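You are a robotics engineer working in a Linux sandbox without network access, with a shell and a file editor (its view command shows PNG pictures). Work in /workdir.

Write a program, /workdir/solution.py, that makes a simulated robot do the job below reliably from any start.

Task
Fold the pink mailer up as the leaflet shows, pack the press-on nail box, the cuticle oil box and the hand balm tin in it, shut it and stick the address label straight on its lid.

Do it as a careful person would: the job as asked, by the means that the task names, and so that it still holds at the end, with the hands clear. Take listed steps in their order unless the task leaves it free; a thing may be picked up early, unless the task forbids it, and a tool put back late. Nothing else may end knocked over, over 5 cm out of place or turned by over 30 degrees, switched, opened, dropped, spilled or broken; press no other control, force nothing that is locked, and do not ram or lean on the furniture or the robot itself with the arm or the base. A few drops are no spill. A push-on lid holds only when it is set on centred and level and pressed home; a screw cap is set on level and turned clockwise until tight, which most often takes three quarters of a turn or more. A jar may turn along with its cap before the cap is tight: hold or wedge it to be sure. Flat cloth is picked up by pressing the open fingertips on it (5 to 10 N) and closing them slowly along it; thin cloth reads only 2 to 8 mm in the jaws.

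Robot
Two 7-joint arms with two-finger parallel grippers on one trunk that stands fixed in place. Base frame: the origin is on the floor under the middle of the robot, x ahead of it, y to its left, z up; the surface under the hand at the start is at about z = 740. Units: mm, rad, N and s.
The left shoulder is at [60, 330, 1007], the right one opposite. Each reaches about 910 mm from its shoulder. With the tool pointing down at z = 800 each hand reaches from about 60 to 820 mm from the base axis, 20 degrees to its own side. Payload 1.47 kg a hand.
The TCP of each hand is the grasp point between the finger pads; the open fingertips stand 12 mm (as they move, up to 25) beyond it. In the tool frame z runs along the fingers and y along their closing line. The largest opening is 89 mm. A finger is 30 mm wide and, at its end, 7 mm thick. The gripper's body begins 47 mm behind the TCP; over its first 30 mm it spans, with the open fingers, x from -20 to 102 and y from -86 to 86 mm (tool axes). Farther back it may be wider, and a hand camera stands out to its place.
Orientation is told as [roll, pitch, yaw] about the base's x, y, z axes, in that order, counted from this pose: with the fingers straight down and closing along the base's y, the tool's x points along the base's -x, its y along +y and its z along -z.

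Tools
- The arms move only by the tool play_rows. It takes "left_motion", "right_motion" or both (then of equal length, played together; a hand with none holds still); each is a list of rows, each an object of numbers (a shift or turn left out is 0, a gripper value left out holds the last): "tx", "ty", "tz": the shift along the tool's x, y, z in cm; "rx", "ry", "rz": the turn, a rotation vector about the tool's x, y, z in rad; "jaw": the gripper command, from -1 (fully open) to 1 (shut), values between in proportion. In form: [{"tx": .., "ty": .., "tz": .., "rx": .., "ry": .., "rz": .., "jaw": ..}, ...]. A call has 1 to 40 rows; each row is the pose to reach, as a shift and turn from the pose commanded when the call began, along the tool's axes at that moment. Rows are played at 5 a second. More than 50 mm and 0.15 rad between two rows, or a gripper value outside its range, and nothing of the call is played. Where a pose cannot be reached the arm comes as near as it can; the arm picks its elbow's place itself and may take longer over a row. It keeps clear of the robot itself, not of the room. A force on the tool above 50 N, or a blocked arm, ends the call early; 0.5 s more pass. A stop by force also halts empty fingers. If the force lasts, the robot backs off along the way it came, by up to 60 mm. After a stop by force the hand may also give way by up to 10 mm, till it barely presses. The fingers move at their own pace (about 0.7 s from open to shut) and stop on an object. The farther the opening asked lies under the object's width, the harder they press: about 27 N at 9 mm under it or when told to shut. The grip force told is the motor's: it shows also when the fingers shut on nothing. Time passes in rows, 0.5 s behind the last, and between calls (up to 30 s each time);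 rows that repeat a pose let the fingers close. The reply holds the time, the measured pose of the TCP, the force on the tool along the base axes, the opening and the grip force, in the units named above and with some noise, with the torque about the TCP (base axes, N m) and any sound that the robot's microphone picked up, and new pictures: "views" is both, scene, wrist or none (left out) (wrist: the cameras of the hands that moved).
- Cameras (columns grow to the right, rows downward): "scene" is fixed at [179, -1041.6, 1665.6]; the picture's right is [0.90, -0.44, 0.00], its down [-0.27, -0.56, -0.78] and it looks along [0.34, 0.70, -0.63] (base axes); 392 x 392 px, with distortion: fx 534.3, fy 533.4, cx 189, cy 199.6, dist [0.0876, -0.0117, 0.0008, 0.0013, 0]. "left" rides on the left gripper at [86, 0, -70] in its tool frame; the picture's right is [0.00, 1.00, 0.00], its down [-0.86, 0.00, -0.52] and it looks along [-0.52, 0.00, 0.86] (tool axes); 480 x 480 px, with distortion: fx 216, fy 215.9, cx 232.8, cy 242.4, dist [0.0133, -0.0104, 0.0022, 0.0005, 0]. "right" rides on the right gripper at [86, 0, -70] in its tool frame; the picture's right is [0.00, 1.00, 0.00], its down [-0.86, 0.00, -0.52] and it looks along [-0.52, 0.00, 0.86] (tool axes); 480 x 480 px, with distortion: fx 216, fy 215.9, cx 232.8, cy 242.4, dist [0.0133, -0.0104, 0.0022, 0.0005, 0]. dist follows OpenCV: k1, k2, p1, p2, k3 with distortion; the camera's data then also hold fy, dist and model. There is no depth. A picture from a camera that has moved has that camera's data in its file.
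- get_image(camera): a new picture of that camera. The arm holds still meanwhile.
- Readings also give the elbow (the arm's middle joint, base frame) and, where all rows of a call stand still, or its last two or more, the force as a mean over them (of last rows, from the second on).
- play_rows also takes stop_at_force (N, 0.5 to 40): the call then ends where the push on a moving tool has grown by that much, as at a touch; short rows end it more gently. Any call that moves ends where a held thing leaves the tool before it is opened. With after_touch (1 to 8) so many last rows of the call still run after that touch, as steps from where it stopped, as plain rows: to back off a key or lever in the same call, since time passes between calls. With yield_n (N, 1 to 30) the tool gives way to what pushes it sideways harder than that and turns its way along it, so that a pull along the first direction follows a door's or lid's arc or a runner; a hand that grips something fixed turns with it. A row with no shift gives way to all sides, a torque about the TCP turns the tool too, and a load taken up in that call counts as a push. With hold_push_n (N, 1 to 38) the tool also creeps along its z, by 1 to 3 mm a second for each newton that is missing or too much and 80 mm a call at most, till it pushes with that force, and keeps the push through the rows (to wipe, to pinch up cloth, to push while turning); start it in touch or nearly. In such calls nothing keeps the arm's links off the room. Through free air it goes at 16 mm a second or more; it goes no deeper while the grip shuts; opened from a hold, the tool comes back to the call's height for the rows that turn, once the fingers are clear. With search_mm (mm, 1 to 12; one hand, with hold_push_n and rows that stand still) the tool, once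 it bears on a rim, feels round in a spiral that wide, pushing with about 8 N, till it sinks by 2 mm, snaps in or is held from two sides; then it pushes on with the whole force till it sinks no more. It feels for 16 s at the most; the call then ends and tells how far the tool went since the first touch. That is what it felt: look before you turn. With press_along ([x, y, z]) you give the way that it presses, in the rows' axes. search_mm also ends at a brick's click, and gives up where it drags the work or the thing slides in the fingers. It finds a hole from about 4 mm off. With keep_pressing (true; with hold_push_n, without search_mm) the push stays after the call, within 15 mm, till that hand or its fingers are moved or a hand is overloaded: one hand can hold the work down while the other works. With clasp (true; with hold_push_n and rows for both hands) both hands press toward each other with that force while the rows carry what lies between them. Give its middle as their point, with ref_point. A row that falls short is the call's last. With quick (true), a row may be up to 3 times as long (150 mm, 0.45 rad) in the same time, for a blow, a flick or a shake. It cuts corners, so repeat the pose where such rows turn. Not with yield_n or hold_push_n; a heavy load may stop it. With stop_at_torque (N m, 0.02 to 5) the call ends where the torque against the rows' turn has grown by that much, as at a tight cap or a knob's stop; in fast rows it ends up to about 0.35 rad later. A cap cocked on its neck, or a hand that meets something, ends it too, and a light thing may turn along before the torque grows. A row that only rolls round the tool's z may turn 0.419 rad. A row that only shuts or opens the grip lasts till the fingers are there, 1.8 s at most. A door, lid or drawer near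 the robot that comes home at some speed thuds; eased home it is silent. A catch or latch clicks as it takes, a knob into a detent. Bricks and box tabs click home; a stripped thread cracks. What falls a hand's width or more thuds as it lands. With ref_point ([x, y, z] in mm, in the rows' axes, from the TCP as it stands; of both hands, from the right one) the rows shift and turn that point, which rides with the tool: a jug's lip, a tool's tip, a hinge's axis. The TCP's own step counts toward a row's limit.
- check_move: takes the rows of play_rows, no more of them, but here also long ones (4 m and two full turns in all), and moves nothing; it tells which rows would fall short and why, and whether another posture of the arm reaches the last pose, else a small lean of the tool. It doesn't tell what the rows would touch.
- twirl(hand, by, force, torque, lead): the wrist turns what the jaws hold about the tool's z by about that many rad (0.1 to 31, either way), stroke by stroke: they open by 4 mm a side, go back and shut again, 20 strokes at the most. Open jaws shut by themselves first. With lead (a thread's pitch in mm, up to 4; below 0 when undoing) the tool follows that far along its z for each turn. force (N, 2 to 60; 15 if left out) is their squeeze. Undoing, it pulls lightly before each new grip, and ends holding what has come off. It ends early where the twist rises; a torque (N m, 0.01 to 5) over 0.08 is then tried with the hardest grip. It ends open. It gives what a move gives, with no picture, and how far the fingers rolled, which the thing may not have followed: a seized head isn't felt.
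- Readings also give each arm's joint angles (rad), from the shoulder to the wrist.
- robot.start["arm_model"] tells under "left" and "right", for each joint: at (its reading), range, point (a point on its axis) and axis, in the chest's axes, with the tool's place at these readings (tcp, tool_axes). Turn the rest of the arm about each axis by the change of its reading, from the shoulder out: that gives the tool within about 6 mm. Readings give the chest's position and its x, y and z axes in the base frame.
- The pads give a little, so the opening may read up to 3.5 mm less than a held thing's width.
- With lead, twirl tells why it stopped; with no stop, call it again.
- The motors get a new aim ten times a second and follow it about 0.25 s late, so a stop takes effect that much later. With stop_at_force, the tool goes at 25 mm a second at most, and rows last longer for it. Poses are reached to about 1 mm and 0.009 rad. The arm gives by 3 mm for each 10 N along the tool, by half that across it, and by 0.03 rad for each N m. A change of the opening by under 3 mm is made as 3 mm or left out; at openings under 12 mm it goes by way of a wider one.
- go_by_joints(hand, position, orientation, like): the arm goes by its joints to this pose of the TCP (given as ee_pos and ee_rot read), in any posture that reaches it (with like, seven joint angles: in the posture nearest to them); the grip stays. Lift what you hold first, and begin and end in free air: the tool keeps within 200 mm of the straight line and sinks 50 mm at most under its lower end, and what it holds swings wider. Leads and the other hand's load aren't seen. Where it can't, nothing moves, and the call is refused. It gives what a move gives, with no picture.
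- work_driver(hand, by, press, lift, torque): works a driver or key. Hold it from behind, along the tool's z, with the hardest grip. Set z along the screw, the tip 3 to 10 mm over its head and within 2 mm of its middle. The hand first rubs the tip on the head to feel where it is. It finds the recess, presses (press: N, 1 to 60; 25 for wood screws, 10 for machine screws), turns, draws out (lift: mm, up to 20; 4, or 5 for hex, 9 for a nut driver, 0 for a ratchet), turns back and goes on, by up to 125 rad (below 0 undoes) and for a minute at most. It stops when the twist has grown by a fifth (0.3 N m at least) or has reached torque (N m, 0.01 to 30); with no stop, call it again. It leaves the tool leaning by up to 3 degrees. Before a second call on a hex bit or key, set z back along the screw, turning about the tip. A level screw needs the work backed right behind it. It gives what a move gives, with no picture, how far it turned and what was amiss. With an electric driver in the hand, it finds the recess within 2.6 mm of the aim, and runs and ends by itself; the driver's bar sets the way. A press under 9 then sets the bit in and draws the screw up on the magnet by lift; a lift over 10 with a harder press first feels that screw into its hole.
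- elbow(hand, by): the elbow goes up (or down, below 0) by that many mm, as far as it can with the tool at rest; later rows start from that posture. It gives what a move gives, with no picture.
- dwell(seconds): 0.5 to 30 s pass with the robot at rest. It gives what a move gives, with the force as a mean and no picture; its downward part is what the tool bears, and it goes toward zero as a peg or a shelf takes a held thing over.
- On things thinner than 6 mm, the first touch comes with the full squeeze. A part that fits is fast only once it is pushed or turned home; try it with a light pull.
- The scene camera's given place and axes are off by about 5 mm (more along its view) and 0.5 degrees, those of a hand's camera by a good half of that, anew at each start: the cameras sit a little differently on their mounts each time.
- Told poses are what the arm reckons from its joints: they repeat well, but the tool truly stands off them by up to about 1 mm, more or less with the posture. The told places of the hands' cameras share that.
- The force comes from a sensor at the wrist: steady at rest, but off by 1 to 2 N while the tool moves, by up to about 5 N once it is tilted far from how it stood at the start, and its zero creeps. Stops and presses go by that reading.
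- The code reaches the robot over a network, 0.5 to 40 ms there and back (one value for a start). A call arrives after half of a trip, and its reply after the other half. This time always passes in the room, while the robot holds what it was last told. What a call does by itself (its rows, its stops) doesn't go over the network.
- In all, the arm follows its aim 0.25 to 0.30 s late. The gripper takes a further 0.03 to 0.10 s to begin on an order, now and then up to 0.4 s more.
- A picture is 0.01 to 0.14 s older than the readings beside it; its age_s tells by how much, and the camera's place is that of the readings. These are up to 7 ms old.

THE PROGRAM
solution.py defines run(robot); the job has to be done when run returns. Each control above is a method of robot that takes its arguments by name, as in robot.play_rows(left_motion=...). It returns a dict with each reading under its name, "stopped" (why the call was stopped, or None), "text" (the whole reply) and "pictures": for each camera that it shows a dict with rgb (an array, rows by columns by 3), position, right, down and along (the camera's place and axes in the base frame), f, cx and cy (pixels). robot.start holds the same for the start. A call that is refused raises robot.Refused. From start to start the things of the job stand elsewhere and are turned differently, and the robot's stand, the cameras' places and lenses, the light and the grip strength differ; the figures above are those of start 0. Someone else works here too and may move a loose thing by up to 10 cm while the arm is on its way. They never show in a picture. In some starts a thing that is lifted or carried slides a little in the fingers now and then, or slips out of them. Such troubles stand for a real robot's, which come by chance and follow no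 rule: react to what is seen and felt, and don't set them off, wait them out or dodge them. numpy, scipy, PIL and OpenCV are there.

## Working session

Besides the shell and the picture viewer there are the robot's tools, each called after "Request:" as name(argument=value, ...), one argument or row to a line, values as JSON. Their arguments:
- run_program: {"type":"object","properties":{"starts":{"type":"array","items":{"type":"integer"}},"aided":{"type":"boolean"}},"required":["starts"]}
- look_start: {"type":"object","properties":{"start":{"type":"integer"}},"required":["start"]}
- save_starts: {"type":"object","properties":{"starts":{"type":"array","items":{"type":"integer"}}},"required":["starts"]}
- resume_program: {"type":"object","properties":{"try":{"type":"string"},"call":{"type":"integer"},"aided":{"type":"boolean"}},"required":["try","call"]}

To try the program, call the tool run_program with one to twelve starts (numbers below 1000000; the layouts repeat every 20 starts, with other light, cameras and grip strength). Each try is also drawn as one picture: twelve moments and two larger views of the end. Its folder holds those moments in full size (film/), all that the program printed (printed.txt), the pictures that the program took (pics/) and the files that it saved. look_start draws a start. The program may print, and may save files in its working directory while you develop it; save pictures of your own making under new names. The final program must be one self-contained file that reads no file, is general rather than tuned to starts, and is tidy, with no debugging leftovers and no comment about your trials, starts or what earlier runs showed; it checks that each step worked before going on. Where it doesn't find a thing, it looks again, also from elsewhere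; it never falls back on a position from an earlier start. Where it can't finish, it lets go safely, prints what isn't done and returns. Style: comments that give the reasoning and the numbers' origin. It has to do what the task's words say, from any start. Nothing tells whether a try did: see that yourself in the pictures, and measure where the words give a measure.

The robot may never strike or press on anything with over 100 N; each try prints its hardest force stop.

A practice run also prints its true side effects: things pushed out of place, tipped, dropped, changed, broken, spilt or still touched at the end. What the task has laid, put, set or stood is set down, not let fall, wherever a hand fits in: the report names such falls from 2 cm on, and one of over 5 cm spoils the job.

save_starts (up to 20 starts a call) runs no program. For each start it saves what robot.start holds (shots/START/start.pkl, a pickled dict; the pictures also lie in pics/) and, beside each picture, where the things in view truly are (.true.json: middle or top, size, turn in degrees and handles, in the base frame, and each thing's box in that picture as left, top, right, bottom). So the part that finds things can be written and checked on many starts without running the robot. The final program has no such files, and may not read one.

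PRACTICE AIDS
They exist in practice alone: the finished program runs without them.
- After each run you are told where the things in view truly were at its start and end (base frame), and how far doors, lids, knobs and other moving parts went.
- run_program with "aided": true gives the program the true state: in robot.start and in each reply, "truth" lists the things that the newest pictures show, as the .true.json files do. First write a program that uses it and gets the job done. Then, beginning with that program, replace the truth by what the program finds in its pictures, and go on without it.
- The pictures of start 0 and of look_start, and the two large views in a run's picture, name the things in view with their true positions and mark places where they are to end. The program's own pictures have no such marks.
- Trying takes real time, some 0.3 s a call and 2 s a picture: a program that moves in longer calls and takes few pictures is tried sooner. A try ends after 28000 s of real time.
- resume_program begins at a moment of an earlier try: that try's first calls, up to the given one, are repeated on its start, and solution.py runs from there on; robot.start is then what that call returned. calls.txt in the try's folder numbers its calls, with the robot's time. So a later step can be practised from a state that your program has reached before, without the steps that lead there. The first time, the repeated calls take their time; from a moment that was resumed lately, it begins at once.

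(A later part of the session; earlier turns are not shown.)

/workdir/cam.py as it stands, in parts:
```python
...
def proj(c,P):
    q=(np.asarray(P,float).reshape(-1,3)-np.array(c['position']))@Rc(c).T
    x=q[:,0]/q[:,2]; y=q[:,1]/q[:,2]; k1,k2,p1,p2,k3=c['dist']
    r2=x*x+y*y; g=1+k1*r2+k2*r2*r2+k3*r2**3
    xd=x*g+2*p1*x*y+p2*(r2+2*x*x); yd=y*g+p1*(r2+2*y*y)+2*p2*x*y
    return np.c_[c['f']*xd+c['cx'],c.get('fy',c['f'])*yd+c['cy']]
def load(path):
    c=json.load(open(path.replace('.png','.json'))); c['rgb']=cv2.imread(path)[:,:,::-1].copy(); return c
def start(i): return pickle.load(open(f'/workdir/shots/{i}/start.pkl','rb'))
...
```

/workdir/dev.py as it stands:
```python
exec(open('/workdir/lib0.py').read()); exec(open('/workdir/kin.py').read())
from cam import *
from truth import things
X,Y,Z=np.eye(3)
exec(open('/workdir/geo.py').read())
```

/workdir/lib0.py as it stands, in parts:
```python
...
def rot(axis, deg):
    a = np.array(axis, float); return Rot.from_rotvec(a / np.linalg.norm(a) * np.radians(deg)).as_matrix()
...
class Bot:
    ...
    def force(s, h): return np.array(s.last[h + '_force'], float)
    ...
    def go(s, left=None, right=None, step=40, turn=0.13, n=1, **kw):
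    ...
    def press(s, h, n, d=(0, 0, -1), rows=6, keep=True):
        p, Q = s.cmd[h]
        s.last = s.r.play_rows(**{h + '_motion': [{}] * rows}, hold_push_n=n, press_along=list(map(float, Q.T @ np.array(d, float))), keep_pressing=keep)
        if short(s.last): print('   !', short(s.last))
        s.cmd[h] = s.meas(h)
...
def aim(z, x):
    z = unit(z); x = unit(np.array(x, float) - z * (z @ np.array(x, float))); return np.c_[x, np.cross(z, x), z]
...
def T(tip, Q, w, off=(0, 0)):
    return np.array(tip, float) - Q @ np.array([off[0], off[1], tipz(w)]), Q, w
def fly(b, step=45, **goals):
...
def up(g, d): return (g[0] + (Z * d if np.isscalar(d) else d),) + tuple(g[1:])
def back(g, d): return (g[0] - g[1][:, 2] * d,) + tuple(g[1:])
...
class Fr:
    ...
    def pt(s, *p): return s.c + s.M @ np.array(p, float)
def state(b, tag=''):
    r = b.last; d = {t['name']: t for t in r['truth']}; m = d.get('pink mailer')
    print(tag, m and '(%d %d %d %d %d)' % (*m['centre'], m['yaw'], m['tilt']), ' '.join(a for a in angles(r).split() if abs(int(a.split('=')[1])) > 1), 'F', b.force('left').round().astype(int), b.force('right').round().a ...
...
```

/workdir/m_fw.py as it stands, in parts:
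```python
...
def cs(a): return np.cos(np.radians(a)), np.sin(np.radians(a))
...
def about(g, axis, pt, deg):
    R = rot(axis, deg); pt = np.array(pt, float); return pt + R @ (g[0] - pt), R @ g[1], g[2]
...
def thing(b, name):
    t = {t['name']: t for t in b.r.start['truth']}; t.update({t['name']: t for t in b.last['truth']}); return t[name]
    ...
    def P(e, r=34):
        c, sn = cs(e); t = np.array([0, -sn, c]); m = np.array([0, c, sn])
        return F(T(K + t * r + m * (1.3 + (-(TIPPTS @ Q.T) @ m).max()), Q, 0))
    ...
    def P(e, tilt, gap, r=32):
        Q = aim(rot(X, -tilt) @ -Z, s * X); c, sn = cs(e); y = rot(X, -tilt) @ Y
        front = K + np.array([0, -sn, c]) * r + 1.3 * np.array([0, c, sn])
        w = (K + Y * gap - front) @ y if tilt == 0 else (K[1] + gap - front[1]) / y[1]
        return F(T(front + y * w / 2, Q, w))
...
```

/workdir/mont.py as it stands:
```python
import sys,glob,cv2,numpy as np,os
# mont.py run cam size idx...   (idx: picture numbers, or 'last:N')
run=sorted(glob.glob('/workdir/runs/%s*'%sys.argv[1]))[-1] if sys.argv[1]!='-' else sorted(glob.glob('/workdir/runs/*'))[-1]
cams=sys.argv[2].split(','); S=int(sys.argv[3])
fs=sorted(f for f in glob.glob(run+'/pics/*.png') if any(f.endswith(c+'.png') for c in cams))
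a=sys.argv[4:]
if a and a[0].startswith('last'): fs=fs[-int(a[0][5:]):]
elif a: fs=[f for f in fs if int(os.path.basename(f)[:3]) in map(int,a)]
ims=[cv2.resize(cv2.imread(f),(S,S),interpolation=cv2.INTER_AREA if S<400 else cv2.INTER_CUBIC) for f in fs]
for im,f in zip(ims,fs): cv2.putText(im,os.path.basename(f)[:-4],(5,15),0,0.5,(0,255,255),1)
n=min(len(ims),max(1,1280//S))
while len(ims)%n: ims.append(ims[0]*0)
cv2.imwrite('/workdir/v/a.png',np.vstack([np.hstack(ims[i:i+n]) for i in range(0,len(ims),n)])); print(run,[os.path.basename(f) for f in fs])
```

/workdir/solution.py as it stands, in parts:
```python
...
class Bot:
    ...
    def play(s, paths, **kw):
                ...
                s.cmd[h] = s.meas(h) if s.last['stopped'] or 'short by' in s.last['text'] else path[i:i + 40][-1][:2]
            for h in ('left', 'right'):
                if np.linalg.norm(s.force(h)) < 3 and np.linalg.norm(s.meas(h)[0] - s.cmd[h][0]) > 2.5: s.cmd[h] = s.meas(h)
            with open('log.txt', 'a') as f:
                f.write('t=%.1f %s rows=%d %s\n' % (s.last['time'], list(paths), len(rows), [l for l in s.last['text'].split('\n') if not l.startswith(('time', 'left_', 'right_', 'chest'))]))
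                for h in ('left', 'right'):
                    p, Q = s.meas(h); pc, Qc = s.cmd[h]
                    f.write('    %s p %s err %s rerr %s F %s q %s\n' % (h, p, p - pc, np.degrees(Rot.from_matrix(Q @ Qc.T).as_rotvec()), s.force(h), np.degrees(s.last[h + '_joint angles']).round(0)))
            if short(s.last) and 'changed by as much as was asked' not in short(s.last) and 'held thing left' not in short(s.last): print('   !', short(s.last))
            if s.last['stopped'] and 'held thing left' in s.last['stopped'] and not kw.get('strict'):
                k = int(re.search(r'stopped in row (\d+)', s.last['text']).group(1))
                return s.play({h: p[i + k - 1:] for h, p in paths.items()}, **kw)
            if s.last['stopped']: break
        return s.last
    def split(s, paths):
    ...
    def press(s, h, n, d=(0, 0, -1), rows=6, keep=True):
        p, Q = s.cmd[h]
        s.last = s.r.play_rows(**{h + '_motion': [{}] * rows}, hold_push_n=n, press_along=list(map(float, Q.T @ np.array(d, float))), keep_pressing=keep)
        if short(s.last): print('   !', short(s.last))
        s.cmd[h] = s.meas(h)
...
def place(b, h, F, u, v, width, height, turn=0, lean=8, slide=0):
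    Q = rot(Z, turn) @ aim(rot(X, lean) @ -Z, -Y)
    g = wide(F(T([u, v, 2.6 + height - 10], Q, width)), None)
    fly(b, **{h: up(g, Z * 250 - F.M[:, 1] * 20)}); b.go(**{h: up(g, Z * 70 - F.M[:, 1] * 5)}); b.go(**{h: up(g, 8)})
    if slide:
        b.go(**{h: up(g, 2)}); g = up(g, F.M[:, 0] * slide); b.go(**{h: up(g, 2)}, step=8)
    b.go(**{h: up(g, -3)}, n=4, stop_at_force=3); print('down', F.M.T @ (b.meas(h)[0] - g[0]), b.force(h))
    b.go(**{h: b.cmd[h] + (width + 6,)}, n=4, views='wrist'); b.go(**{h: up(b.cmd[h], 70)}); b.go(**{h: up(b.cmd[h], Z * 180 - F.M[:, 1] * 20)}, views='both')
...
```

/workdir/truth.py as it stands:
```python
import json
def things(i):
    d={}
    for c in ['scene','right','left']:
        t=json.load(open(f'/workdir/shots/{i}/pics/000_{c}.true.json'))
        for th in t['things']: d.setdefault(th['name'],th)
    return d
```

Request:
resume_program(
  try="041_start0",
  call=201,
  aided=true,
)

```text
start 0: the program ran to its end; ended at 463 s after 22 calls; force stops 0; side effects: no label is still touched; picture: runs/053_start0/film.png
truly, at the start (base frame, mm): pink mailer middle [543.0, -113.0, 741.0], turned -74.0 degrees; press-on nail box middle [511.0, 213.0, 748.0], turned -100.0 degrees; pink mailer inside top [546.0, -112.0, 743.0], turned -74.0 degrees; cuticle oil box middle [623.0, 210.0, 750.0], turned 48.0 degrees; hand balm tin middle [696.0, 126.0, 749.0], turned -86.0 degrees; address label middle [532.0, -436.0, 815.0], turned -99.0 degrees; pink mailer right outer wall middle [579.0, -236.0, 741.0], turned to -0.0 degrees (shut 90.0, open 0.0); pink mailer right front ear middle [493.0, -254.0, 741.0], turned to -0.0 degrees (shut 90.0, open 0.0); pink mailer right wall top middle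 [588.0, -267.0, 741.0], turned to 0.0 degrees (shut 90.0, open 0.0); pink mailer right inner wall middle [597.0, -298.0, 741.0], turned to 0.0 degrees (shut 90.0, open 0.0); pink mailer right back ear middle [660.0, -205.0, 741.0], turned to 0.0 degrees (shut 90.0, open 0.0); pink mailer front wall middle [458.0, -138.0, 741.0], turned to 0.0 degrees (shut 90.0, open 0.0); label feeder middle [583.0, -443.0, 777.0], turned -99.0 degrees; pink mailer back wall middle [628.0, -88.0, 741.0], turned to -0.0 degrees (shut 90.0, open 0.0); pink mailer left inner wall middle [488.0, 72.0, 741.0], turned to 0.0 degrees (shut 90.0, open 0.0); pink mailer left wall top middle [497.0, 41.0, 741.0], turned to 0.0 degrees (shut 90.0, open 0.0)
truly, at the end (base frame, mm): pink mailer middle [455.0, 6.0, 741.0], turned -86.0 degrees; address label middle [458.0, -16.0, 861.0], turned -83.0 degrees; pink mailer right wall top middle [461.0, -89.0, 801.0], turned to 81.0 degrees (shut 90.0, open 0.0); pink mailer right lid wing middle [460.0, -81.0, 778.0], turned to 88.9 degrees (shut 90.0, open 0.0); pink mailer right inner wall middle [461.0, -85.0, 773.0], turned to 98.2 degrees (shut 90.0, open 0.0); pink mailer right outer wall middle [461.0, -92.0, 771.0], turned to 89.6 degrees (shut 90.0, open 0.0); pink mailer lid middle [455.0, 6.0, 800.0], turned to 89.1 degrees (shut 90.0, open 0.0); pink mailer tuck flap middle [398.0, 2.0, 774.0], turned to 90.5 degrees (shut 90.0, open 0.0); pink mailer front wall middle [395.0, 2.0, 771.0], turned to 89.1 degrees (shut 90.0, open 0.0); pink mailer back wall middle [513.0, 10.0, 771.0], turned to 91.3 degrees (shut 90.0, open 0.0); pink mailer left lid wing middle [448.0, 88.0, 779.0], turned to 103.1 degrees (shut 90.0, open 0.0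); pink mailer left wall top middle [448.0, 101.0, 801.0], turned to 86.2 degrees (shut 90.0, open 0.0); pink mailer left inner wall middle [448.0, 97.0, 772.0], turned to 93.1 degrees (shut 90.0, open 0.0); pink mailer left outer wall middle [448.0, 104.0, 771.0], turned to 89.5 degrees (shut 90.0, open 0.0); label feeder middle [583.0, -443.0, 777.0], turned -99.0 degrees
truly, parts that move: pink mailer right outer wall turns from 90 (shut) to 0 (open) degrees: -0 at the start, -0 to 89.6 on the way, 89.6 at the end; pink mailer right front ear turns from 90 (shut) to 0 (open) degrees: -0 at the start, -0 to -0 on the way, -0 at the end; pink mailer right wall top turns from 90 (shut) to 0 (open) degrees: 0 at the start, 0 to 81 on the way, 81 at the end; pink mailer right inner wall turns from 90 (shut) to 0 (open) degrees: 0 at the start, 0 to 98.2 on the way, 98.2 at the end; pink mailer right back ear turns from 90 (shut) to 0 (open) degrees: 0 at the start, 0 to 0 on the way, 0 at the end; pink mailer front wall turns from 90 (shut) to 0 (open) degrees: 0 at the start, 0 to 89.1 on the way, 89.1 at the end; pink mailer back wall turns from 90 (shut) to 0 (open) degrees: -0 at the start, -0 to 91.3 on the way, 91.3 at the end; pink mailer left inner wall turns from 90 (shut) to 0 (open) degrees: 0 at the start, 0 to 93.1 on the way, 93.1 at the end
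start left t=432.6 p [426.3  15.7 879.4] err [0. 0. 0.] rerr [0. 0. 0.] F [ 0.3  0.4 -0.1] w 62.7 q [-10.  14.  53. 122. -14.  50. 145.]
start right t=432.6 p [ 486.8 -244.1  995.3] err [0. 0. 0.] rerr [0. 0. 0.] F [ 0.5 -0.7  0.4] w 0.0 q [ 67. -16. -71. 126.  33.  66.  71.]
above right t=435.9 p [ 497.6 -479.3  965.8] err [-0.3 -0.7 -0.9] rerr [ 0.3 -0.1 -0.2] F [ 0.5 -0.5  0.4] w 24.0 q [ 76. -46. -97. 109.  -1.  74. -10.]
beside right t=438.8 p [ 490.6 -525.6  815. ] err [ 0.2  0.5 -0.3] rerr [ 0.2  0.1 -0.3] F [ 0.6 -0.7  0.7] w 24.0 q [  87.  -88. -116.   84.    5.   91.  -26.]
shut [ 0.   0.  -0.3] [815.0, 816.0] -99.0 0 F [ 0.5 -0.   3.4] 0.3 [0.  0.1 0.1]
10 [0.  0.  2.7] [815.0, 821.0] -99.0 0 F [ 0.4 -3.6  3.8] 0.3 [-0.3  0.2  0.2]
20 [-1.  -0.2  5.7] [815.0, 826.0] -99.0 0 F [ 1.1 -3.6  2.7] 0.3 [-0.2  0.1  0.1]
30 [-2.1  0.7  7.7] [815.0, 831.0] -98.0 1 F [ 0.2 -2.6  1.8] 0.3 [-0.2  0.   0.1]
40 [-4.1  0.4  9.7] [815.0, 836.0] -97.0 0 F [ 1.8 -0.9  3.1] 0.3 [-0.1  0.7  0. ]
8 [-4.1  0.4 11.7] [815.0, 840.0] -97.0 6 F [0.1 0.8 0.4] 0.3 [0.1 0.6 0.2]
16 [-5.1  0.2 13.7] [815.0, 844.0] -97.0 14 F [0.5 0.6 0.4] 0.3 [-0.1  0.5  0. ]
24 [-5.1  0.2 16.7] [815.0, 849.0] -97.0 23 F [0.4 0.1 0. ] 0.3 [ 0.1  0.4 -0.1]
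32 [-7.2  0.9 18.7] [815.0, 853.0] -97.0 22 F [0.4 0.7 0.4] 0.3 [ 0.   0.5 -0.1]
40 [-9.2  0.6 20.7] [815.0, 856.0] -97.0 24 F [0.3 0.8 0.5] 0.3 [ 0.   0.4 -0.1]
8 [-9.2  0.6 22.7] [815.0, 861.0] -97.0 27 F [0.2 0.6 0. ] 0.3 [-0.1  0.6  0.1]
16 [-9.4  1.6 24.7] [815.0, 865.0] -97.0 30 F [0.3 0.6 0.3] 0.3 [0.1 0.5 0. ]
24 [-9.2  0.6 26.7] [815.0, 869.0] -97.0 34 F [0.6 0.2 0.2] 0.3 [-0.1  0.4  0.1]
32 [-10.2   0.4  28.7] [815.0, 873.0] -97.0 37 F [0.3 0.4 0.5] 0.3 [-0.1  0.5  0. ]
40 [-11.3   1.2  30.7] [815.0, 877.0] -97.0 40 F [0.4 0.5 0.4] 0.3 [0.2 0.5 0. ]
free [-10.2   0.4  69.7] [853.0, 917.0] -97.0 41 F [ 0.7  0.5 -0.1] 0.3 [-0.1  0.2 -0.4]
level [ 2.   0.3 67.7] [866.0, 900.0] -96.0 21 F [0.4 0.8 0.5] 0.3 [-0.1  0.5 -0.1]
over [ 2.2  1.5 58.5] [844.0, 878.0] -83.0 21 F [0.8 0.5 0.5] 0.3 [-0.2  0.3  0.2]
over right t=462.7 p [434.2 -74.6 880.3] err [0.6 0.9 0.1] rerr [-0.   0.2 -0.1] F [ 0.6 -0.8  0.5] w 0.3 q [ 107.  -77. -103.  143.   13.   26.  -22.]
```

```bash
cd /workdir; tail -1 runs/053_start0/calls.txt; cat > m_exp.py <<'EOF'
def LG(a, w=0, hinge=(16, 0, 0), depth=12):
    g = T([48 - depth, -27, 0], aim(-X, Y), 0)
    return up(about(g, -Y, (16, 0, 0), a), np.array(hinge, float) - [16, 0, 0])[:2] + (w,)
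def run(robot):
    b = Bot(robot)
    F = Fr([455, 6, 740], rot(Z, -86)); Tg = Fr(F.pt(20, 0, 62.5), F.M @ rot(Z, -3))
    def l2(tag, L=Tg):
        t = thing(b, 'address label'); print(tag, L.M.T @ (np.array(t['centre']) - L.c), t['foot_top_z'], t['yaw'], t['tilt'], 'F', L.M.T @ b.force('right'), b.last['right_grip_width'], b.force('left'))
    Ql = aim([0.35, 0, -1], -X); P = lambda u, v, w: F(T([20 + u, v, 62.5 + w], Ql, 0))
    fly(b, left=P(-32, 0, 70))
    b.go(right=Tg(LG(10, hinge=(9.3, 0, 34))), views='wrist'); l2('near')
    for e in (26, 22, 18, 14, 10, 6, 3, 0):
        b.go(right=Tg(LG(np.interp(e, [3, 26], [40, 10]), hinge=(-48 + 63.8 * cs(e)[0], 0, 63.8 * cs(e)[1]))), n=2, views='wrist'); l2(e)
    b.go(left=P(-32, 0, 5)); b.press('left', 10); b.go(right=b.cmd['right'] + (0,), views='both'); l2('pressed')
    b.go(right=b.cmd['right'] + (8,), n=4, views='both'); l2('open')
    for k in (5, 10, 20):
        b.go(right=back(b.cmd['right'], k), n=2, views='both'); l2('back')
    b.go(right=up(b.cmd['right'], 40), left=up(b.cmd['left'], 60), views='both'); l2('off'); state(b)
EOF
cat lib0.py m_fw.py m_exp.py > solution.py
```

```text
223 462.7 s play_rows
```

Request:
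resume_program(
  try="053_start0",
  call=223,
  aided=true,
)

```text
start 0: the program ran to its end; ended at 484 s after 18 calls; force stops 0; side effects: none; picture: runs/054_start0/film.png
truly, at the start (base frame, mm): pink mailer middle [543.0, -113.0, 741.0], turned -74.0 degrees; press-on nail box middle [511.0, 213.0, 748.0], turned -100.0 degrees; pink mailer inside top [546.0, -112.0, 743.0], turned -74.0 degrees; cuticle oil box middle [623.0, 210.0, 750.0], turned 48.0 degrees; hand balm tin middle [696.0, 126.0, 749.0], turned -86.0 degrees; address label middle [532.0, -436.0, 815.0], turned -99.0 degrees; pink mailer right outer wall middle [579.0, -236.0, 741.0], turned to -0.0 degrees (shut 90.0, open 0.0); pink mailer right front ear middle [493.0, -254.0, 741.0], turned to -0.0 degrees (shut 90.0, open 0.0); pink mailer right wall top middle [588.0, -267.0, 741.0], turned to 0.0 degrees (shut 90.0, open 0.0); pink mailer right inner wall middle [597.0, -298.0, 741.0], turned to 0.0 degrees (shut 90.0, open 0.0); pink mailer right back ear middle [660.0, -205.0, 741.0], turned to 0.0 degrees (shut 90.0, open 0.0); pink mailer front wall middle [458.0, -138.0, 741.0], turned to 0.0 degrees (shut 90.0, open 0.0); label feeder middle [583.0, -443.0, 777.0], turned -99.0 degrees; pink mailer back wall middle [628.0, -88.0, 741.0], turned to -0.0 degrees (shut 90.0, open 0.0); pink mailer left inner wall middle [488.0, 72.0, 741.0], turned to 0.0 degrees (shut 90.0, open 0.0); pink mailer left wall top middle [497.0, 41.0, 741.0], turned to 0.0 degrees (shut 90.0, open 0.0)
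truly, at the end (base frame, mm): address label middle [459.0, -15.0, 800.0], turned -88.0 degrees; pink mailer lid middle [456.0, 6.0, 798.0], turned to 91.2 degrees (shut 90.0, open 0.0); pink mailer right wall top middle [461.0, -89.0, 801.0], turned to 81.0 degrees (shut 90.0, open 0.0); pink mailer left wall top middle [450.0, 101.0, 801.0], turned to 86.2 degrees (shut 90.0, open 0.0); pink mailer right lid wing middle [461.0, -82.0, 776.0], turned to 89.0 degrees (shut 90.0, open 0.0); pink mailer left lid wing middle [451.0, 88.0, 777.0], turned to 103.1 degrees (shut 90.0, open 0.0); pink mailer right inner wall middle [461.0, -86.0, 773.0], turned to 98.2 degrees (shut 90.0, open 0.0); pink mailer right outer wall middle [462.0, -93.0, 771.0], turned to 89.6 degrees (shut 90.0, open 0.0); pink mailer tuck flap middle [399.0, 2.0, 770.0], turned to 88.4 degrees (shut 90.0, open 0.0); pink mailer front wall middle [396.0, 2.0, 771.0], turned to 89.3 degrees (shut 90.0, open 0.0); pink mailer back wall middle [514.0, 9.0, 771.0], turned to 91.1 degrees (shut 90.0, open 0.0); pink mailer left inner wall middle [450.0, 97.0, 772.0], turned to 93.1 degrees (shut 90.0, open 0.0); pink mailer left outer wall middle [450.0, 104.0, 771.0], turned to 89.5 degrees (shut 90.0, open 0.0); label feeder middle [583.0, -443.0, 777.0], turned -99.0 degrees
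truly, parts that move: pink mailer right outer wall turns from 90 (shut) to 0 (open) degrees: -0 at the start, -0 to 89.6 on the way, 89.6 at the end; pink mailer right front ear turns from 90 (shut) to 0 (open) degrees: -0 at the start, -0 to -0 on the way, -0 at the end; pink mailer right wall top turns from 90 (shut) to 0 (open) degrees: 0 at the start, 0 to 81 on the way, 81 at the end; pink mailer right inner wall turns from 90 (shut) to 0 (open) degrees: 0 at the start, 0 to 98.2 on the way, 98.2 at the end; pink mailer right back ear turns from 90 (shut) to 0 (open) degrees: 0 at the start, 0 to 89.5 on the way, 89.5 at the end; pink mailer front wall turns from 90 (shut) to 0 (open) degrees: 0 at the start, 0 to 89.3 on the way, 89.3 at the end; pink mailer back wall turns from 90 (shut) to 0 (open) degrees: -0 at the start, -0 to 91.3 on the way, 91.1 at the end; pink mailer left inner wall turns from 90 (shut) to 0 (open) degrees: 0 at the start, 0 to 93.1 on the way, 93.1 at the end
near [-4.  -0.3 23.5] [809.0, 842.0] -86.0 20 F [0.3 0.4 0.4] 0.3 [-0.1  0.4 -0.2]
26 [-3.9  0.7 16.5] [802.0, 836.0] -86.0 21 F [0.3 0.5 0.7] 0.3 [-0.1  0.1  0. ]
22 [-2.9  0.7 16.5] [802.0, 835.0] -87.0 21 F [0.4 0.7 0.6] 0.3 [ 0.   0.3 -0.2]
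18 [-2.9  1.7 15.5] [802.0, 834.0] -88.0 20 F [0.5 0.5 0.5] 0.3 [-0.1  0.2 -0.3]
14 [-2.9  1.7 14.5] [801.0, 832.0] -88.0 18 F [0.5 0.8 0.4] 0.3 [ 0.1  0.1 -0.2]
10 [-1.9  1.6 14.5] [802.0, 831.0] -88.0 17 F [0.6 0.4 0.6] 0.3 [-0.2  0.2 -0.3]
6 [-2.9  1.7 13.5] [802.0, 830.0] -87.0 12 F [0.2 0.4 0.4] 0.3 [-0.3  0.3 -0.4]
3 [-3.9  1.7 11.5] [802.0, 827.0] -87.0 5 F [0.8 0.5 0.3] 0.3 [-0.1  0.2 -0.1]
0 [-3.9  1.7 10.5] [802.0, 824.0] -87.0 2 F [0.6 0.4 0.5] 0.3 [-0.2  0.2 -0.2]
pressed [-2.9  2.7  9.5] [801.0, 823.0] -88.0 1 F [ 1.8  3.1 -4.2] 0.3 [-2.1  1.7 10.1]
open [-1.9  1.6  6.5] [798.0, 820.0] -88.0 2 F [0.4 0.6 0.3] 8.0 [-1.8  1.4  9.3]
back [-2.9  1.7  7.5] [798.0, 821.0] -88.0 2 F [0.3 0.6 0.5] 8.0 [-1.6  1.4  9.1]
back [ 1.1  2.6 -2.5] [798.0, 802.0] -88.0 2 F [0.4 0.5 0.5] 8.0 [-2.2  2.2 11.8]
back [ 1.1  2.6 -2.5] [798.0, 802.0] -88.0 2 F [0.5 0.6 0.5] 8.0 [-1.3  1.2  9.1]
off [ 1.1  2.6 -2.5] [799.0, 802.0] -88.0 2 F [0.9 0.9 0.4] 8.0 [-0.1  0.4 -0.2]
 None BW=91 FW=89 LIW=93 LLW=103 LOW=90 LWT=86 L=91 RIW=98 RLW=89 ROW=90 RWT=81 TF=88 F [0 0 0] [ 1 -1  0] w 0.0 8.0
```

```bash
cd /workdir; python3 mont.py - left,right,scene 420 last:3
```

```text
/workdir/runs/054_start0 ['293_left.png', '293_right.png', '293_scene.png']
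```

View /workdir/v/a.png

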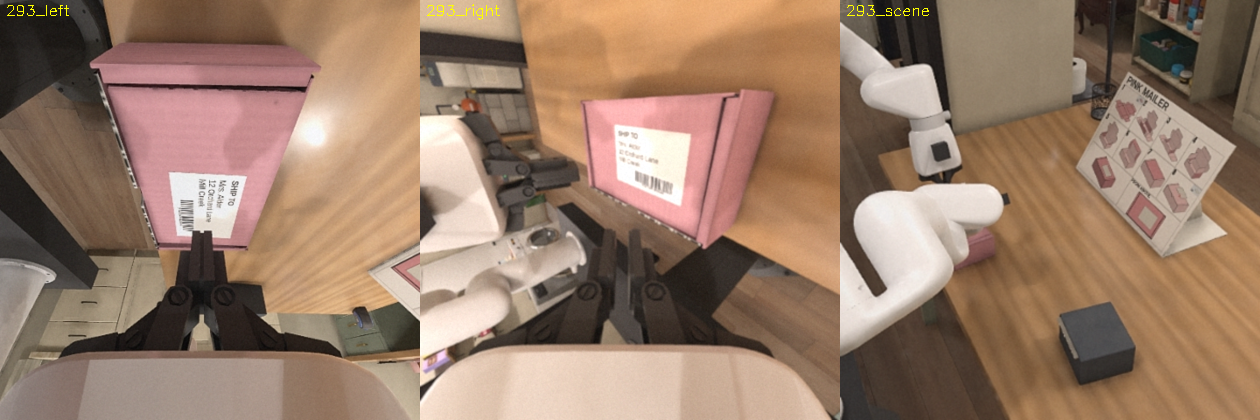

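```bash
cd /workdir
cp m_exp.py m_label_exp.py; ls runs/054_start0/pics | tail -4; ls shots/0/pics; python3 - <<'EOF'
import cv2,numpy as np
ims=[cv2.resize(cv2.imread(f'/workdir/shots/{i}/pics/000_right.png')[:400],(256,213),interpolation=cv2.INTER_AREA) for i in range(20)]
for i,im in enumerate(ims): cv2.putText(im,str(i),(3,15),0,0.5,(0,255,255),1)
cv2.imwrite('/workdir/v/a.png',np.vstack([np.hstack(ims[i:i+5]) for i in range(0,20,5)]))
EOF
```

```text
293_right.json
293_right.png
293_scene.json
293_scene.png
000_left.json
000_left.png
000_left.true.json
000_right.json
000_right.png
000_right.true.json
000_scene.json
000_scene.png
000_scene.true.json
```

View /workdir/v/a.png

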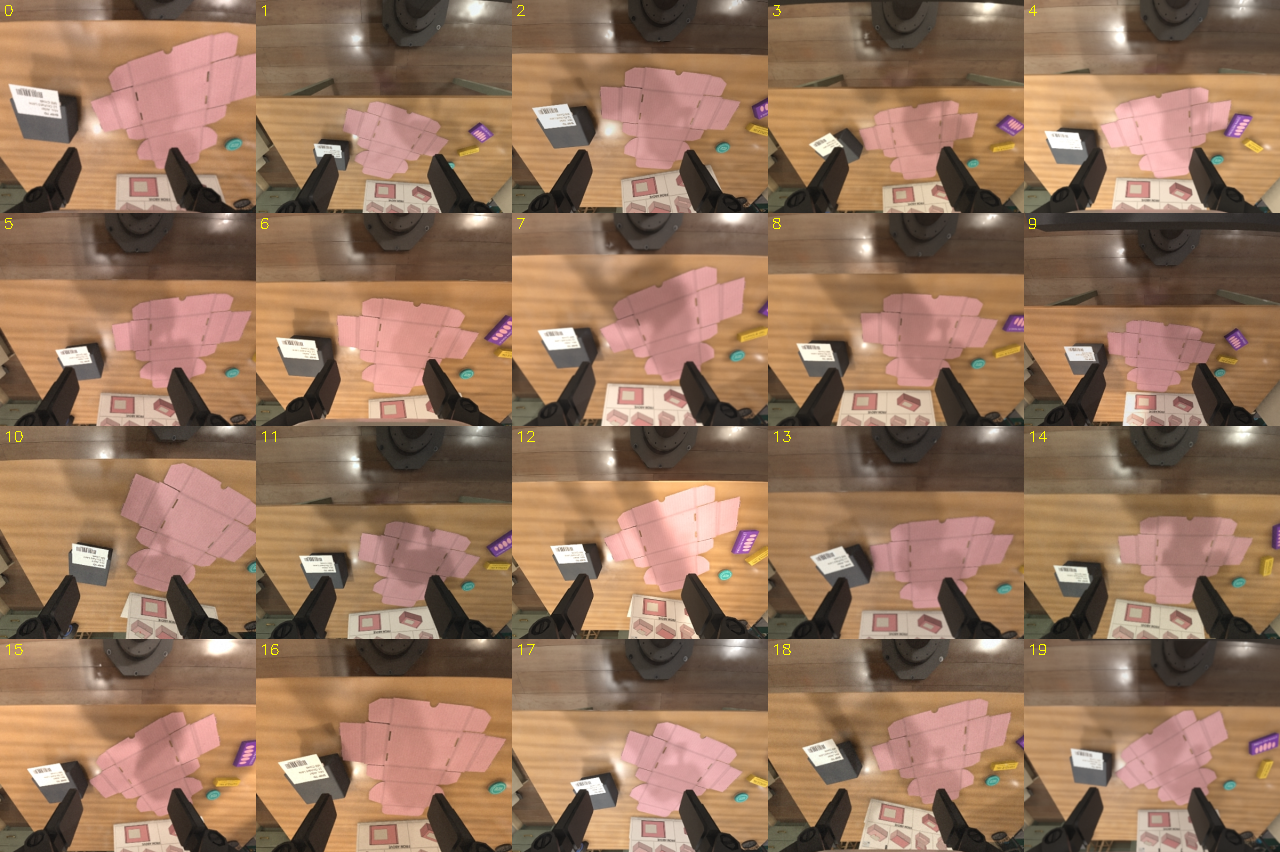

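```bash
cd /workdir; cat edges.json; echo; cat edges.py; cat > /tmp/col.py <<'EOF'
exec(open('/workdir/dev.py').read())
import colorsys
def samp(c,P):
    q=proj(c,P); ok=(q[:,0]>2)&(q[:,0]<477)&(q[:,1]>2)&(q[:,1]<300)
    if ok.sum()<3: return None
    q=q[ok].round().astype(int); return np.median(c['rgb'][q[:,1],q[:,0]],0)
def hs(x):
    if x is None: return '      -      '
    h,s,v=colorsys.rgb_to_hsv(*(x/255)); return '%4.0f %.2f %.2f'%((h*360+180)%360-180,s,v)
g=np.array([[a,b,0] for a in np.linspace(-1,1,7) for b in np.linspace(-1,1,7)])
print('        pink          wood          nail          oil           tin           label')
for i in range(20):
    t=things(i)
    for cn in ('right','left'):
        c=load(f'/workdir/shots/{i}/pics/000_{cn}.png'); out=[]
        for n,sc,off in (('pink mailer',(90,50),0),('pink mailer',(30,8),1),('press-on nail box',(40,24),0),('cuticle oil box',(36,10),0),('hand balm tin',(15,15),0),('address label',(44,28),0)):
            if n not in t: out.append(hs(None)); continue
            th=t[n]; P=(g*[*sc,0]+np.array([0,-130,0])*off+np.array([140,0,0])*off)@rot(Z,th['yaw']).T+np.r_[th['centre'][:2],th['foot_top_z'][1]]
            out.append(hs(samp(c,P)))
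        if (i+(cn=='left'))%2==0: print('%2d %s'%(i,cn[0]),' | '.join(out))
EOF
python3 /tmp/col.py; python3 -c "
import pickle;s=pickle.load(open('/workdir/shots/3/start.pkl','rb'));print(s.keys());p=s['pictures']['left'];print({k:(v if k!='rgb' else v.shape) for k,v in p.items()})"
```

```text
{"0": 381, "1": 425, "2": 328, "3": 383, "4": 377, "5": 378, "6": 380, "7": 330, "8": 333, "9": 377, "10": 429, "11": 375, "12": 327, "13": 380, "14": 376, "15": 378, "16": 330, "17": 380, "18": 334, "19": 327}
exec(open('/workdir/dev.py').read())
EE={}
for i in range(20):
    s=start(i); d=things(i); m=d['pink mailer']; best=[]
    for cam in ('left','right'):
        c=dict(s['pictures'][cam]); o=ortho(c,(380,c['position'][1],740),(0,-1,0),(1,0,0),500,240,1.0).astype(float)
        lab=cv2.cvtColor(o.astype(np.uint8),cv2.COLOR_BGR2LAB).astype(float); valid=o.sum(2)>0
        g=np.where(valid[3:]&valid[:-3],lab[:-3,:,2]-lab[3:,:,2],0); p=g.mean(1); k=p.argmax(); best.append((p[k],500-(k+2)))
    EE[i]=max(best)[1]
    f=d.get('label feeder'); n=d.get('press-on nail box')
    print(i,'E',[(round(a),b) for a,b in best],'m',m['centre'][:2],m['yaw'],'feeder rel',f and (f['centre'][0]-EE[i],f['centre'][1]-m['centre'][1]),'nail rel',n and (n['centre'][0]-EE[i],n['centre'][1]-m['centre'][1]))
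json.dump({k:int(v) for k,v in EE.items()},open('edges.json','w'))
        pink          wood          nail          oil           tin           label
 0 r    4 0.31 0.81 |   26 0.49 0.67 |       -       |       -       |  164 0.29 0.61 |   19 0.07 0.95
 1 l    2 0.27 0.87 |   31 0.46 0.62 |  -72 0.37 0.64 |   44 0.66 0.87 |       -       |       -      
 2 r    6 0.32 0.73 |   30 0.52 0.58 |  -76 0.48 0.55 |   43 0.69 0.83 |  165 0.38 0.60 |   45 0.03 0.90
 3 l    8 0.32 0.67 |       -       |  -79 0.39 0.53 |   44 0.70 0.74 |  168 0.43 0.59 |       -      
 4 r    9 0.30 0.88 |   30 0.39 0.84 |  -44 0.26 0.74 |   44 0.66 0.95 |  167 0.40 0.64 |   50 0.02 0.99
 5 l    3 0.30 0.76 |       -       |  -74 0.39 0.58 |   40 0.67 0.78 |  168 0.32 0.60 |       -      
 6 r    9 0.37 0.87 |   28 0.53 0.71 |  -29 0.29 0.70 |   40 0.70 0.89 |       -       |   36 0.13 0.96
 7 l    8 0.34 0.77 |   28 0.53 0.57 |  -68 0.36 0.59 |   42 0.70 0.88 |  168 0.45 0.64 |       -      
 8 r    9 0.35 0.70 |   29 0.53 0.51 |  -68 0.44 0.51 |   41 0.71 0.78 |  165 0.41 0.62 |   36 0.15 0.89
 9 l    2 0.32 0.83 |   27 0.50 0.65 |  -69 0.39 0.57 |   39 0.69 0.76 |  166 0.40 0.55 |       -      
10 r    3 0.28 0.80 |   25 0.40 0.38 |       -       |       -       |  169 0.44 0.55 |   69 0.06 0.97
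11 l    2 0.26 0.51 |   33 0.46 0.39 |  -83 0.39 0.50 |   47 0.69 0.64 |  174 0.50 0.51 |       -      
12 r    8 0.33 0.95 |   28 0.50 0.76 |  -59 0.34 0.70 |   42 0.66 0.99 |  163 0.38 0.79 |   60 0.01 1.00
13 l    4 0.29 0.90 |       -       |  -60 0.15 0.86 |       -       |       -       |       -      
14 r   11 0.32 0.65 |   31 0.50 0.50 |       -       |   43 0.66 0.78 |  162 0.39 0.60 |   57 0.09 0.91
15 l    6 0.35 0.70 |   28 0.54 0.65 |  -51 0.36 0.58 |   40 0.71 0.82 |  166 0.41 0.59 |       -      
16 r   11 0.38 0.82 |   29 0.50 0.69 |       -       |       -       |  158 0.35 0.62 |   56 0.11 1.00
17 l    0 0.28 0.78 |   29 0.45 0.73 |  -61 0.36 0.60 |   43 0.64 0.84 |  174 0.44 0.67 |       -      
18 r    9 0.30 0.81 |   30 0.51 0.61 |       -       |   42 0.68 0.84 |  163 0.32 0.62 |   39 0.11 0.95
19 l       -       |       -       |  -76 0.37 0.66 |   49 0.30 0.89 |  166 0.27 0.73 |   30 0.39 0.77
dict_keys(['stopped', 'text', 'time', 'left_ee_pos', 'left_ee_rot', 'left_force', 'left_ft_torque', 'left_grip_width', 'left_finger_force', 'left_joint angles', 'left_elbow', 'right_ee_pos', 'right_ee_rot', 'right_force', 'right_ft_torque', 'right_grip_width', 'right_finger_force', 'right_joint angles', 'right_elbow', 'chest position', 'chest axes', 'pictures', 'arm_model'])
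{'position': array([ 465.8,  344.7, 1105.1]), 'right': array([ 2.6e-03,  1.0e+00, -4.0e-04]), 'down': array([ 0.855 , -0.002 ,  0.5187]), 'along': array([ 0.5187, -0.0017, -0.855 ]), 'f': 216.0, 'cx': 232.8, 'cy': 242.4, 'fy': 215.9, 'dist': array([ 0.0133, -0.0104,  0.0022,  0.0005,  0.    ]), 'model': 'radial', 'age_s': 0.048, 'rgb': (480, 480, 3)}
```

```bash
mkdir -p /workdir/src && cd /workdir/src && cat > a_base.py <<'EOF'
import re
from typing import NamedTuple, Optional

import cv2
import numpy as np
from scipy.spatial.transform import Rotation

X, Y, Z = np.eye(3)
LEFT, RIGHT = -1, 1                      # a side is also the sign of u on that side of the mailer
NAME = {LEFT: "left", RIGHT: "right"}


class Trouble(Exception):
    """A step did not work and there is no way left to mend it."""


# ---------------------------------------------------------------- geometry

def vec(*parts):
    return np.array(parts, float)


def unit(v):
    return np.asarray(v, float) / np.linalg.norm(v)


def cos_sin(deg):
    return np.cos(np.radians(deg)), np.sin(np.radians(deg))


def rot(axis, deg):
    return cv2.Rodrigues(unit(axis) * np.radians(deg))[0]


def rotvec(R):
    return Rotation.from_matrix(R).as_rotvec()


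def aim(along, camera_side):
    """Tool axes with the fingers pointing `along` and the camera towards `camera_side`."""
    z = unit(along)
    x = unit(camera_side - z * (z @ camera_side))
    return np.c_[x, np.cross(z, x), z]


DOWN = aim(-Z, -X)                       # the orientation that the robot calls [0, 0, 0]
OPEN = 89.0


def tip_length(gap):
    """How far the fingertips stand beyond the TCP: they swing on 58.8 mm links, 25 at the most."""
    return 25.0 - 58.8 + np.sqrt(58.8 ** 2 - (gap / 2 - 8) ** 2)


class Pose(NamedTuple):
    """A pose of the TCP and the opening to ask for (None leaves the fingers alone)."""
    p: np.ndarray
    R: np.ndarray
    gap: Optional[float] = None

    def shifted(self, by):
        return self._replace(p=self.p + by)

    def raised(self, mm):
        return self.shifted(Z * mm)

    def backed(self, mm):
        return self.shifted(-self.R[:, 2] * mm)

    def opened(self, gap):
        return self._replace(gap=gap)

    def turned(self, axis, point, deg):
        R = rot(axis, deg)
        return Pose(point + R @ (self.p - point), R @ self.R, self.gap)


def tips_at(point, R, gap):
    """The pose that puts the middle between the fingertips at `point`."""
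    return Pose(np.asarray(point, float) - R[:, 2] * tip_length(gap), R, gap)


class Frame:
    """A level frame: origin and turn about the vertical. Calling it maps a pose to the base."""

    def __init__(self, origin, yaw):
        self.origin, self.yaw, self.R = np.asarray(origin, float), float(yaw), rot(Z, yaw)

    def __call__(self, pose):
        return Pose(self.origin + self.R @ pose.p, self.R @ pose.R, pose.gap)

    def local(self, pose):
        return Pose(self.R.T @ (pose.p - self.origin), self.R.T @ pose.R, pose.gap)

    def point(self, *uvw):
        return self.origin + self.R @ vec(*uvw)

    def way(self, *uvw):
        return self.R @ vec(*uvw)


def between(keys, steps):
    """The rows of `keys` with `steps` equal steps from each to the next, without the first."""
    keys = np.array(keys, float)
    return [a + (b - a) * (i + 1) / steps for a, b in zip(keys, keys[1:]) for i in range(steps)]


# ---------------------------------------------------------------- the arms

class Arms:
    """Both arms, driven by absolute poses. Paths and goals are dicts keyed by side."""

    ROW_MM, ROW_RAD = 48.0, 0.145        # just inside what play_rows allows between two rows

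    def __init__(self, robot):
        self.robot, self.reply, self.heard = robot, robot.start, ""
        self.at = {side: self.measured(side) for side in NAME}

    def reading(self, side, what):
        return np.array(self.reply[f"{NAME[side]}_{what}"], float)

    def measured(self, side):
        R = Rotation.from_euler("xyz", self.reading(side, "ee_rot")).as_matrix() @ DOWN
        return Pose(self.reading(side, "ee_pos"), R)

    def gap(self, side):
        return float(self.reading(side, "grip_width"))

    def take(self, reply):
        self.reply = reply
        self.heard += " ".join(line for line in reply["text"].split("\n") if "heard" in line)

    def rows(self, side, poses):
        start, rows = self.at[side], []
        for pose in poses:
            numbers = np.r_[start.R.T @ (pose.p - start.p) / 10, rotvec(start.R.T @ pose.R)]
            rows.append(dict(zip(("tx", "ty", "tz", "rx", "ry", "rz"), map(float, numbers))))
            if pose.gap is not None:
                rows[-1]["jaw"] = float(np.clip(1 - 2 * pose.gap / OPEN, -1, 1))
        return rows

    def subdivided(self, paths, mm, rad):
        out = {side: [self.at[side]] for side in paths}
        for goals in zip(*paths.values()):
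            legs = [(out[side], out[side][-1], goal, rotvec(out[side][-1].R.T @ goal.R))
                    for side, goal in zip(paths, goals)]
            n = max(max(np.linalg.norm(b.p - a.p) / mm, np.linalg.norm(turn) / rad, 1)
                    for _, a, b, turn in legs)
            n = int(np.ceil(n))
            for path, a, b, turn in legs:
                path += [Pose(a.p + (b.p - a.p) * t, a.R @ cv2.Rodrigues(turn * t)[0], b.gap)
                         for t in np.arange(1, n + 1) / n]
        return {side: path[1:] for side, path in out.items()}

    def play(self, paths, step=ROW_MM, **options):
        """Follow the paths. Returns True if a touch (stop_at_force) ended them early."""
        paths = self.subdivided(paths, step, self.ROW_RAD)
        while paths:
            part = {side: path[:40] for side, path in paths.items()}
            motions = {f"{NAME[side]}_motion": self.rows(side, path) for side, path in part.items()}
            self.take(self.robot.play_rows(**motions, **options))
            stopped, text = self.reply["stopped"], self.reply["text"]
            short = [float(mm) for mm in re.findall(r"short by ([\d.]+) mm", text)]
            for side, path in part.items():
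                lost = stopped or short or "hold_push_n" in options
                self.at[side] = self.measured(side) if lost else path[-1].opened(None)
            for side in NAME:
                # A hand that gave way or crept has a new aim; once it is free, that is where it is.
                free = np.linalg.norm(self.reading(side, "force")) < 3
                if free and np.linalg.norm(self.measured(side).p - self.at[side].p) > 2.5:
                    self.at[side] = self.measured(side)
            done = 40
            if stopped and "held thing left" in stopped:
                # Card that springs off a finger also counts as a thing leaving the hand.
                done = int(re.search(r"stopped in row (\d+)", text).group(1)) - 1
            elif stopped and "stop_at_force" in options:
                return True
            elif stopped:
                raise Trouble(f"a move was stopped: {stopped}")
            paths = {side: path[done:] for side, path in paths.items() if path[done:]}
            paths = paths and self.subdivided(paths, self.ROW_MM, self.ROW_RAD)
        return False

    def move(self, side, *poses, **options):
        return self.play({side: poses}, **options)

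    def grip(self, side, gap, rows=5):
        """Work the fingers in place and tell the opening at which they end."""
        self.move(side, *[self.at[side].opened(gap)] * rows)
        return self.gap(side)

    @staticmethod
    def lean_and_yaw(side, R):
        """Split an orientation into a lean from the vertical and a yaw within the wrist's range."""
        axis = np.cross(-Z, R[:, 2])
        lean = axis / max(np.linalg.norm(axis), 1e-9) * np.arctan2(np.linalg.norm(axis), -R[2, 2])
        level = cv2.Rodrigues(-lean)[0] @ R @ DOWN.T
        lowest = -25 if side == LEFT else -300
        return lean, (np.degrees(np.arctan2(level[1, 0], level[0, 0])) - lowest) % 360 + lowest

    def fly(self, goals):
        """Go straight through free air, turning the way round that keeps the wrist off its stop."""
        ends = {side: (self.at[side], *self.lean_and_yaw(side, self.at[side].R),
                       goal, *self.lean_and_yaw(side, goal.R)) for side, goal in goals.items()}
        n = max(max(np.linalg.norm(b.p - a.p) / 45, 1,
                    np.hypot(np.linalg.norm(lean1 - lean0), np.radians(yaw1 - yaw0)) / 0.135)
                for a, lean0, yaw0, b, lean1, yaw1 in ends.values())
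        n = int(np.ceil(n))
        self.play({side: [Pose(a.p + (b.p - a.p) * t,
                               cv2.Rodrigues(lean0 + (lean1 - lean0) * t)[0]
                               @ rot(Z, yaw0 + (yaw1 - yaw0) * t) @ DOWN, b.gap)
                          for t in np.arange(1, n + 1) / n]
                   for side, (a, lean0, yaw0, b, lean1, yaw1) in ends.items()})

    def press(self, side, newtons, keep=False):
        """Creep straight down until the hand pushes with that force."""
        along = [float(c) for c in self.at[side].R.T @ -Z]
        self.take(self.robot.play_rows(**{f"{NAME[side]}_motion": [{}] * 6}, hold_push_n=newtons,
                                       press_along=along, keep_pressing=keep))
        self.at[side] = self.measured(side)
EOF
cat > /workdir/x_cal.py <<'EOF'
def run(robot):
    arms = Arms(robot)
    m = [t for t in robot.start['truth'] if t['name'] == 'pink mailer'][0]; F = Frame(m['centre'][:2] + [740], m['yaw'])
    c = F.point(0, 50, 0)
    park = {s: Pose(vec(400, -s * 380, 1050), DOWN, 0) for s in NAME}
    for s in (RIGHT, LEFT):
        arms.fly({-s: park[-s]})
        for yaw, h, lean in ((0, 230, 0), (90, 200, 0), (180, 230, 0), (180, 150, 30), (270, 200, 0), (270, 100, 0), (90, 100, 0), (0, 100, 0)):
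            R = rot(X, s * lean) @ rot(Z, -s * yaw) @ DOWN
            arms.fly({s: Pose(c + Z * h + vec(0, -s * lean * 3, 0), R, 0)})
            arms.take(robot.get_image(camera=NAME[s]))
    print(arms.reply['text'], arms.reply.keys(), arms.reply['pictures'].keys())
EOF
cd /workdir; cat src/a_base.py x_cal.py > solution.py
```

```text
(no output)
```

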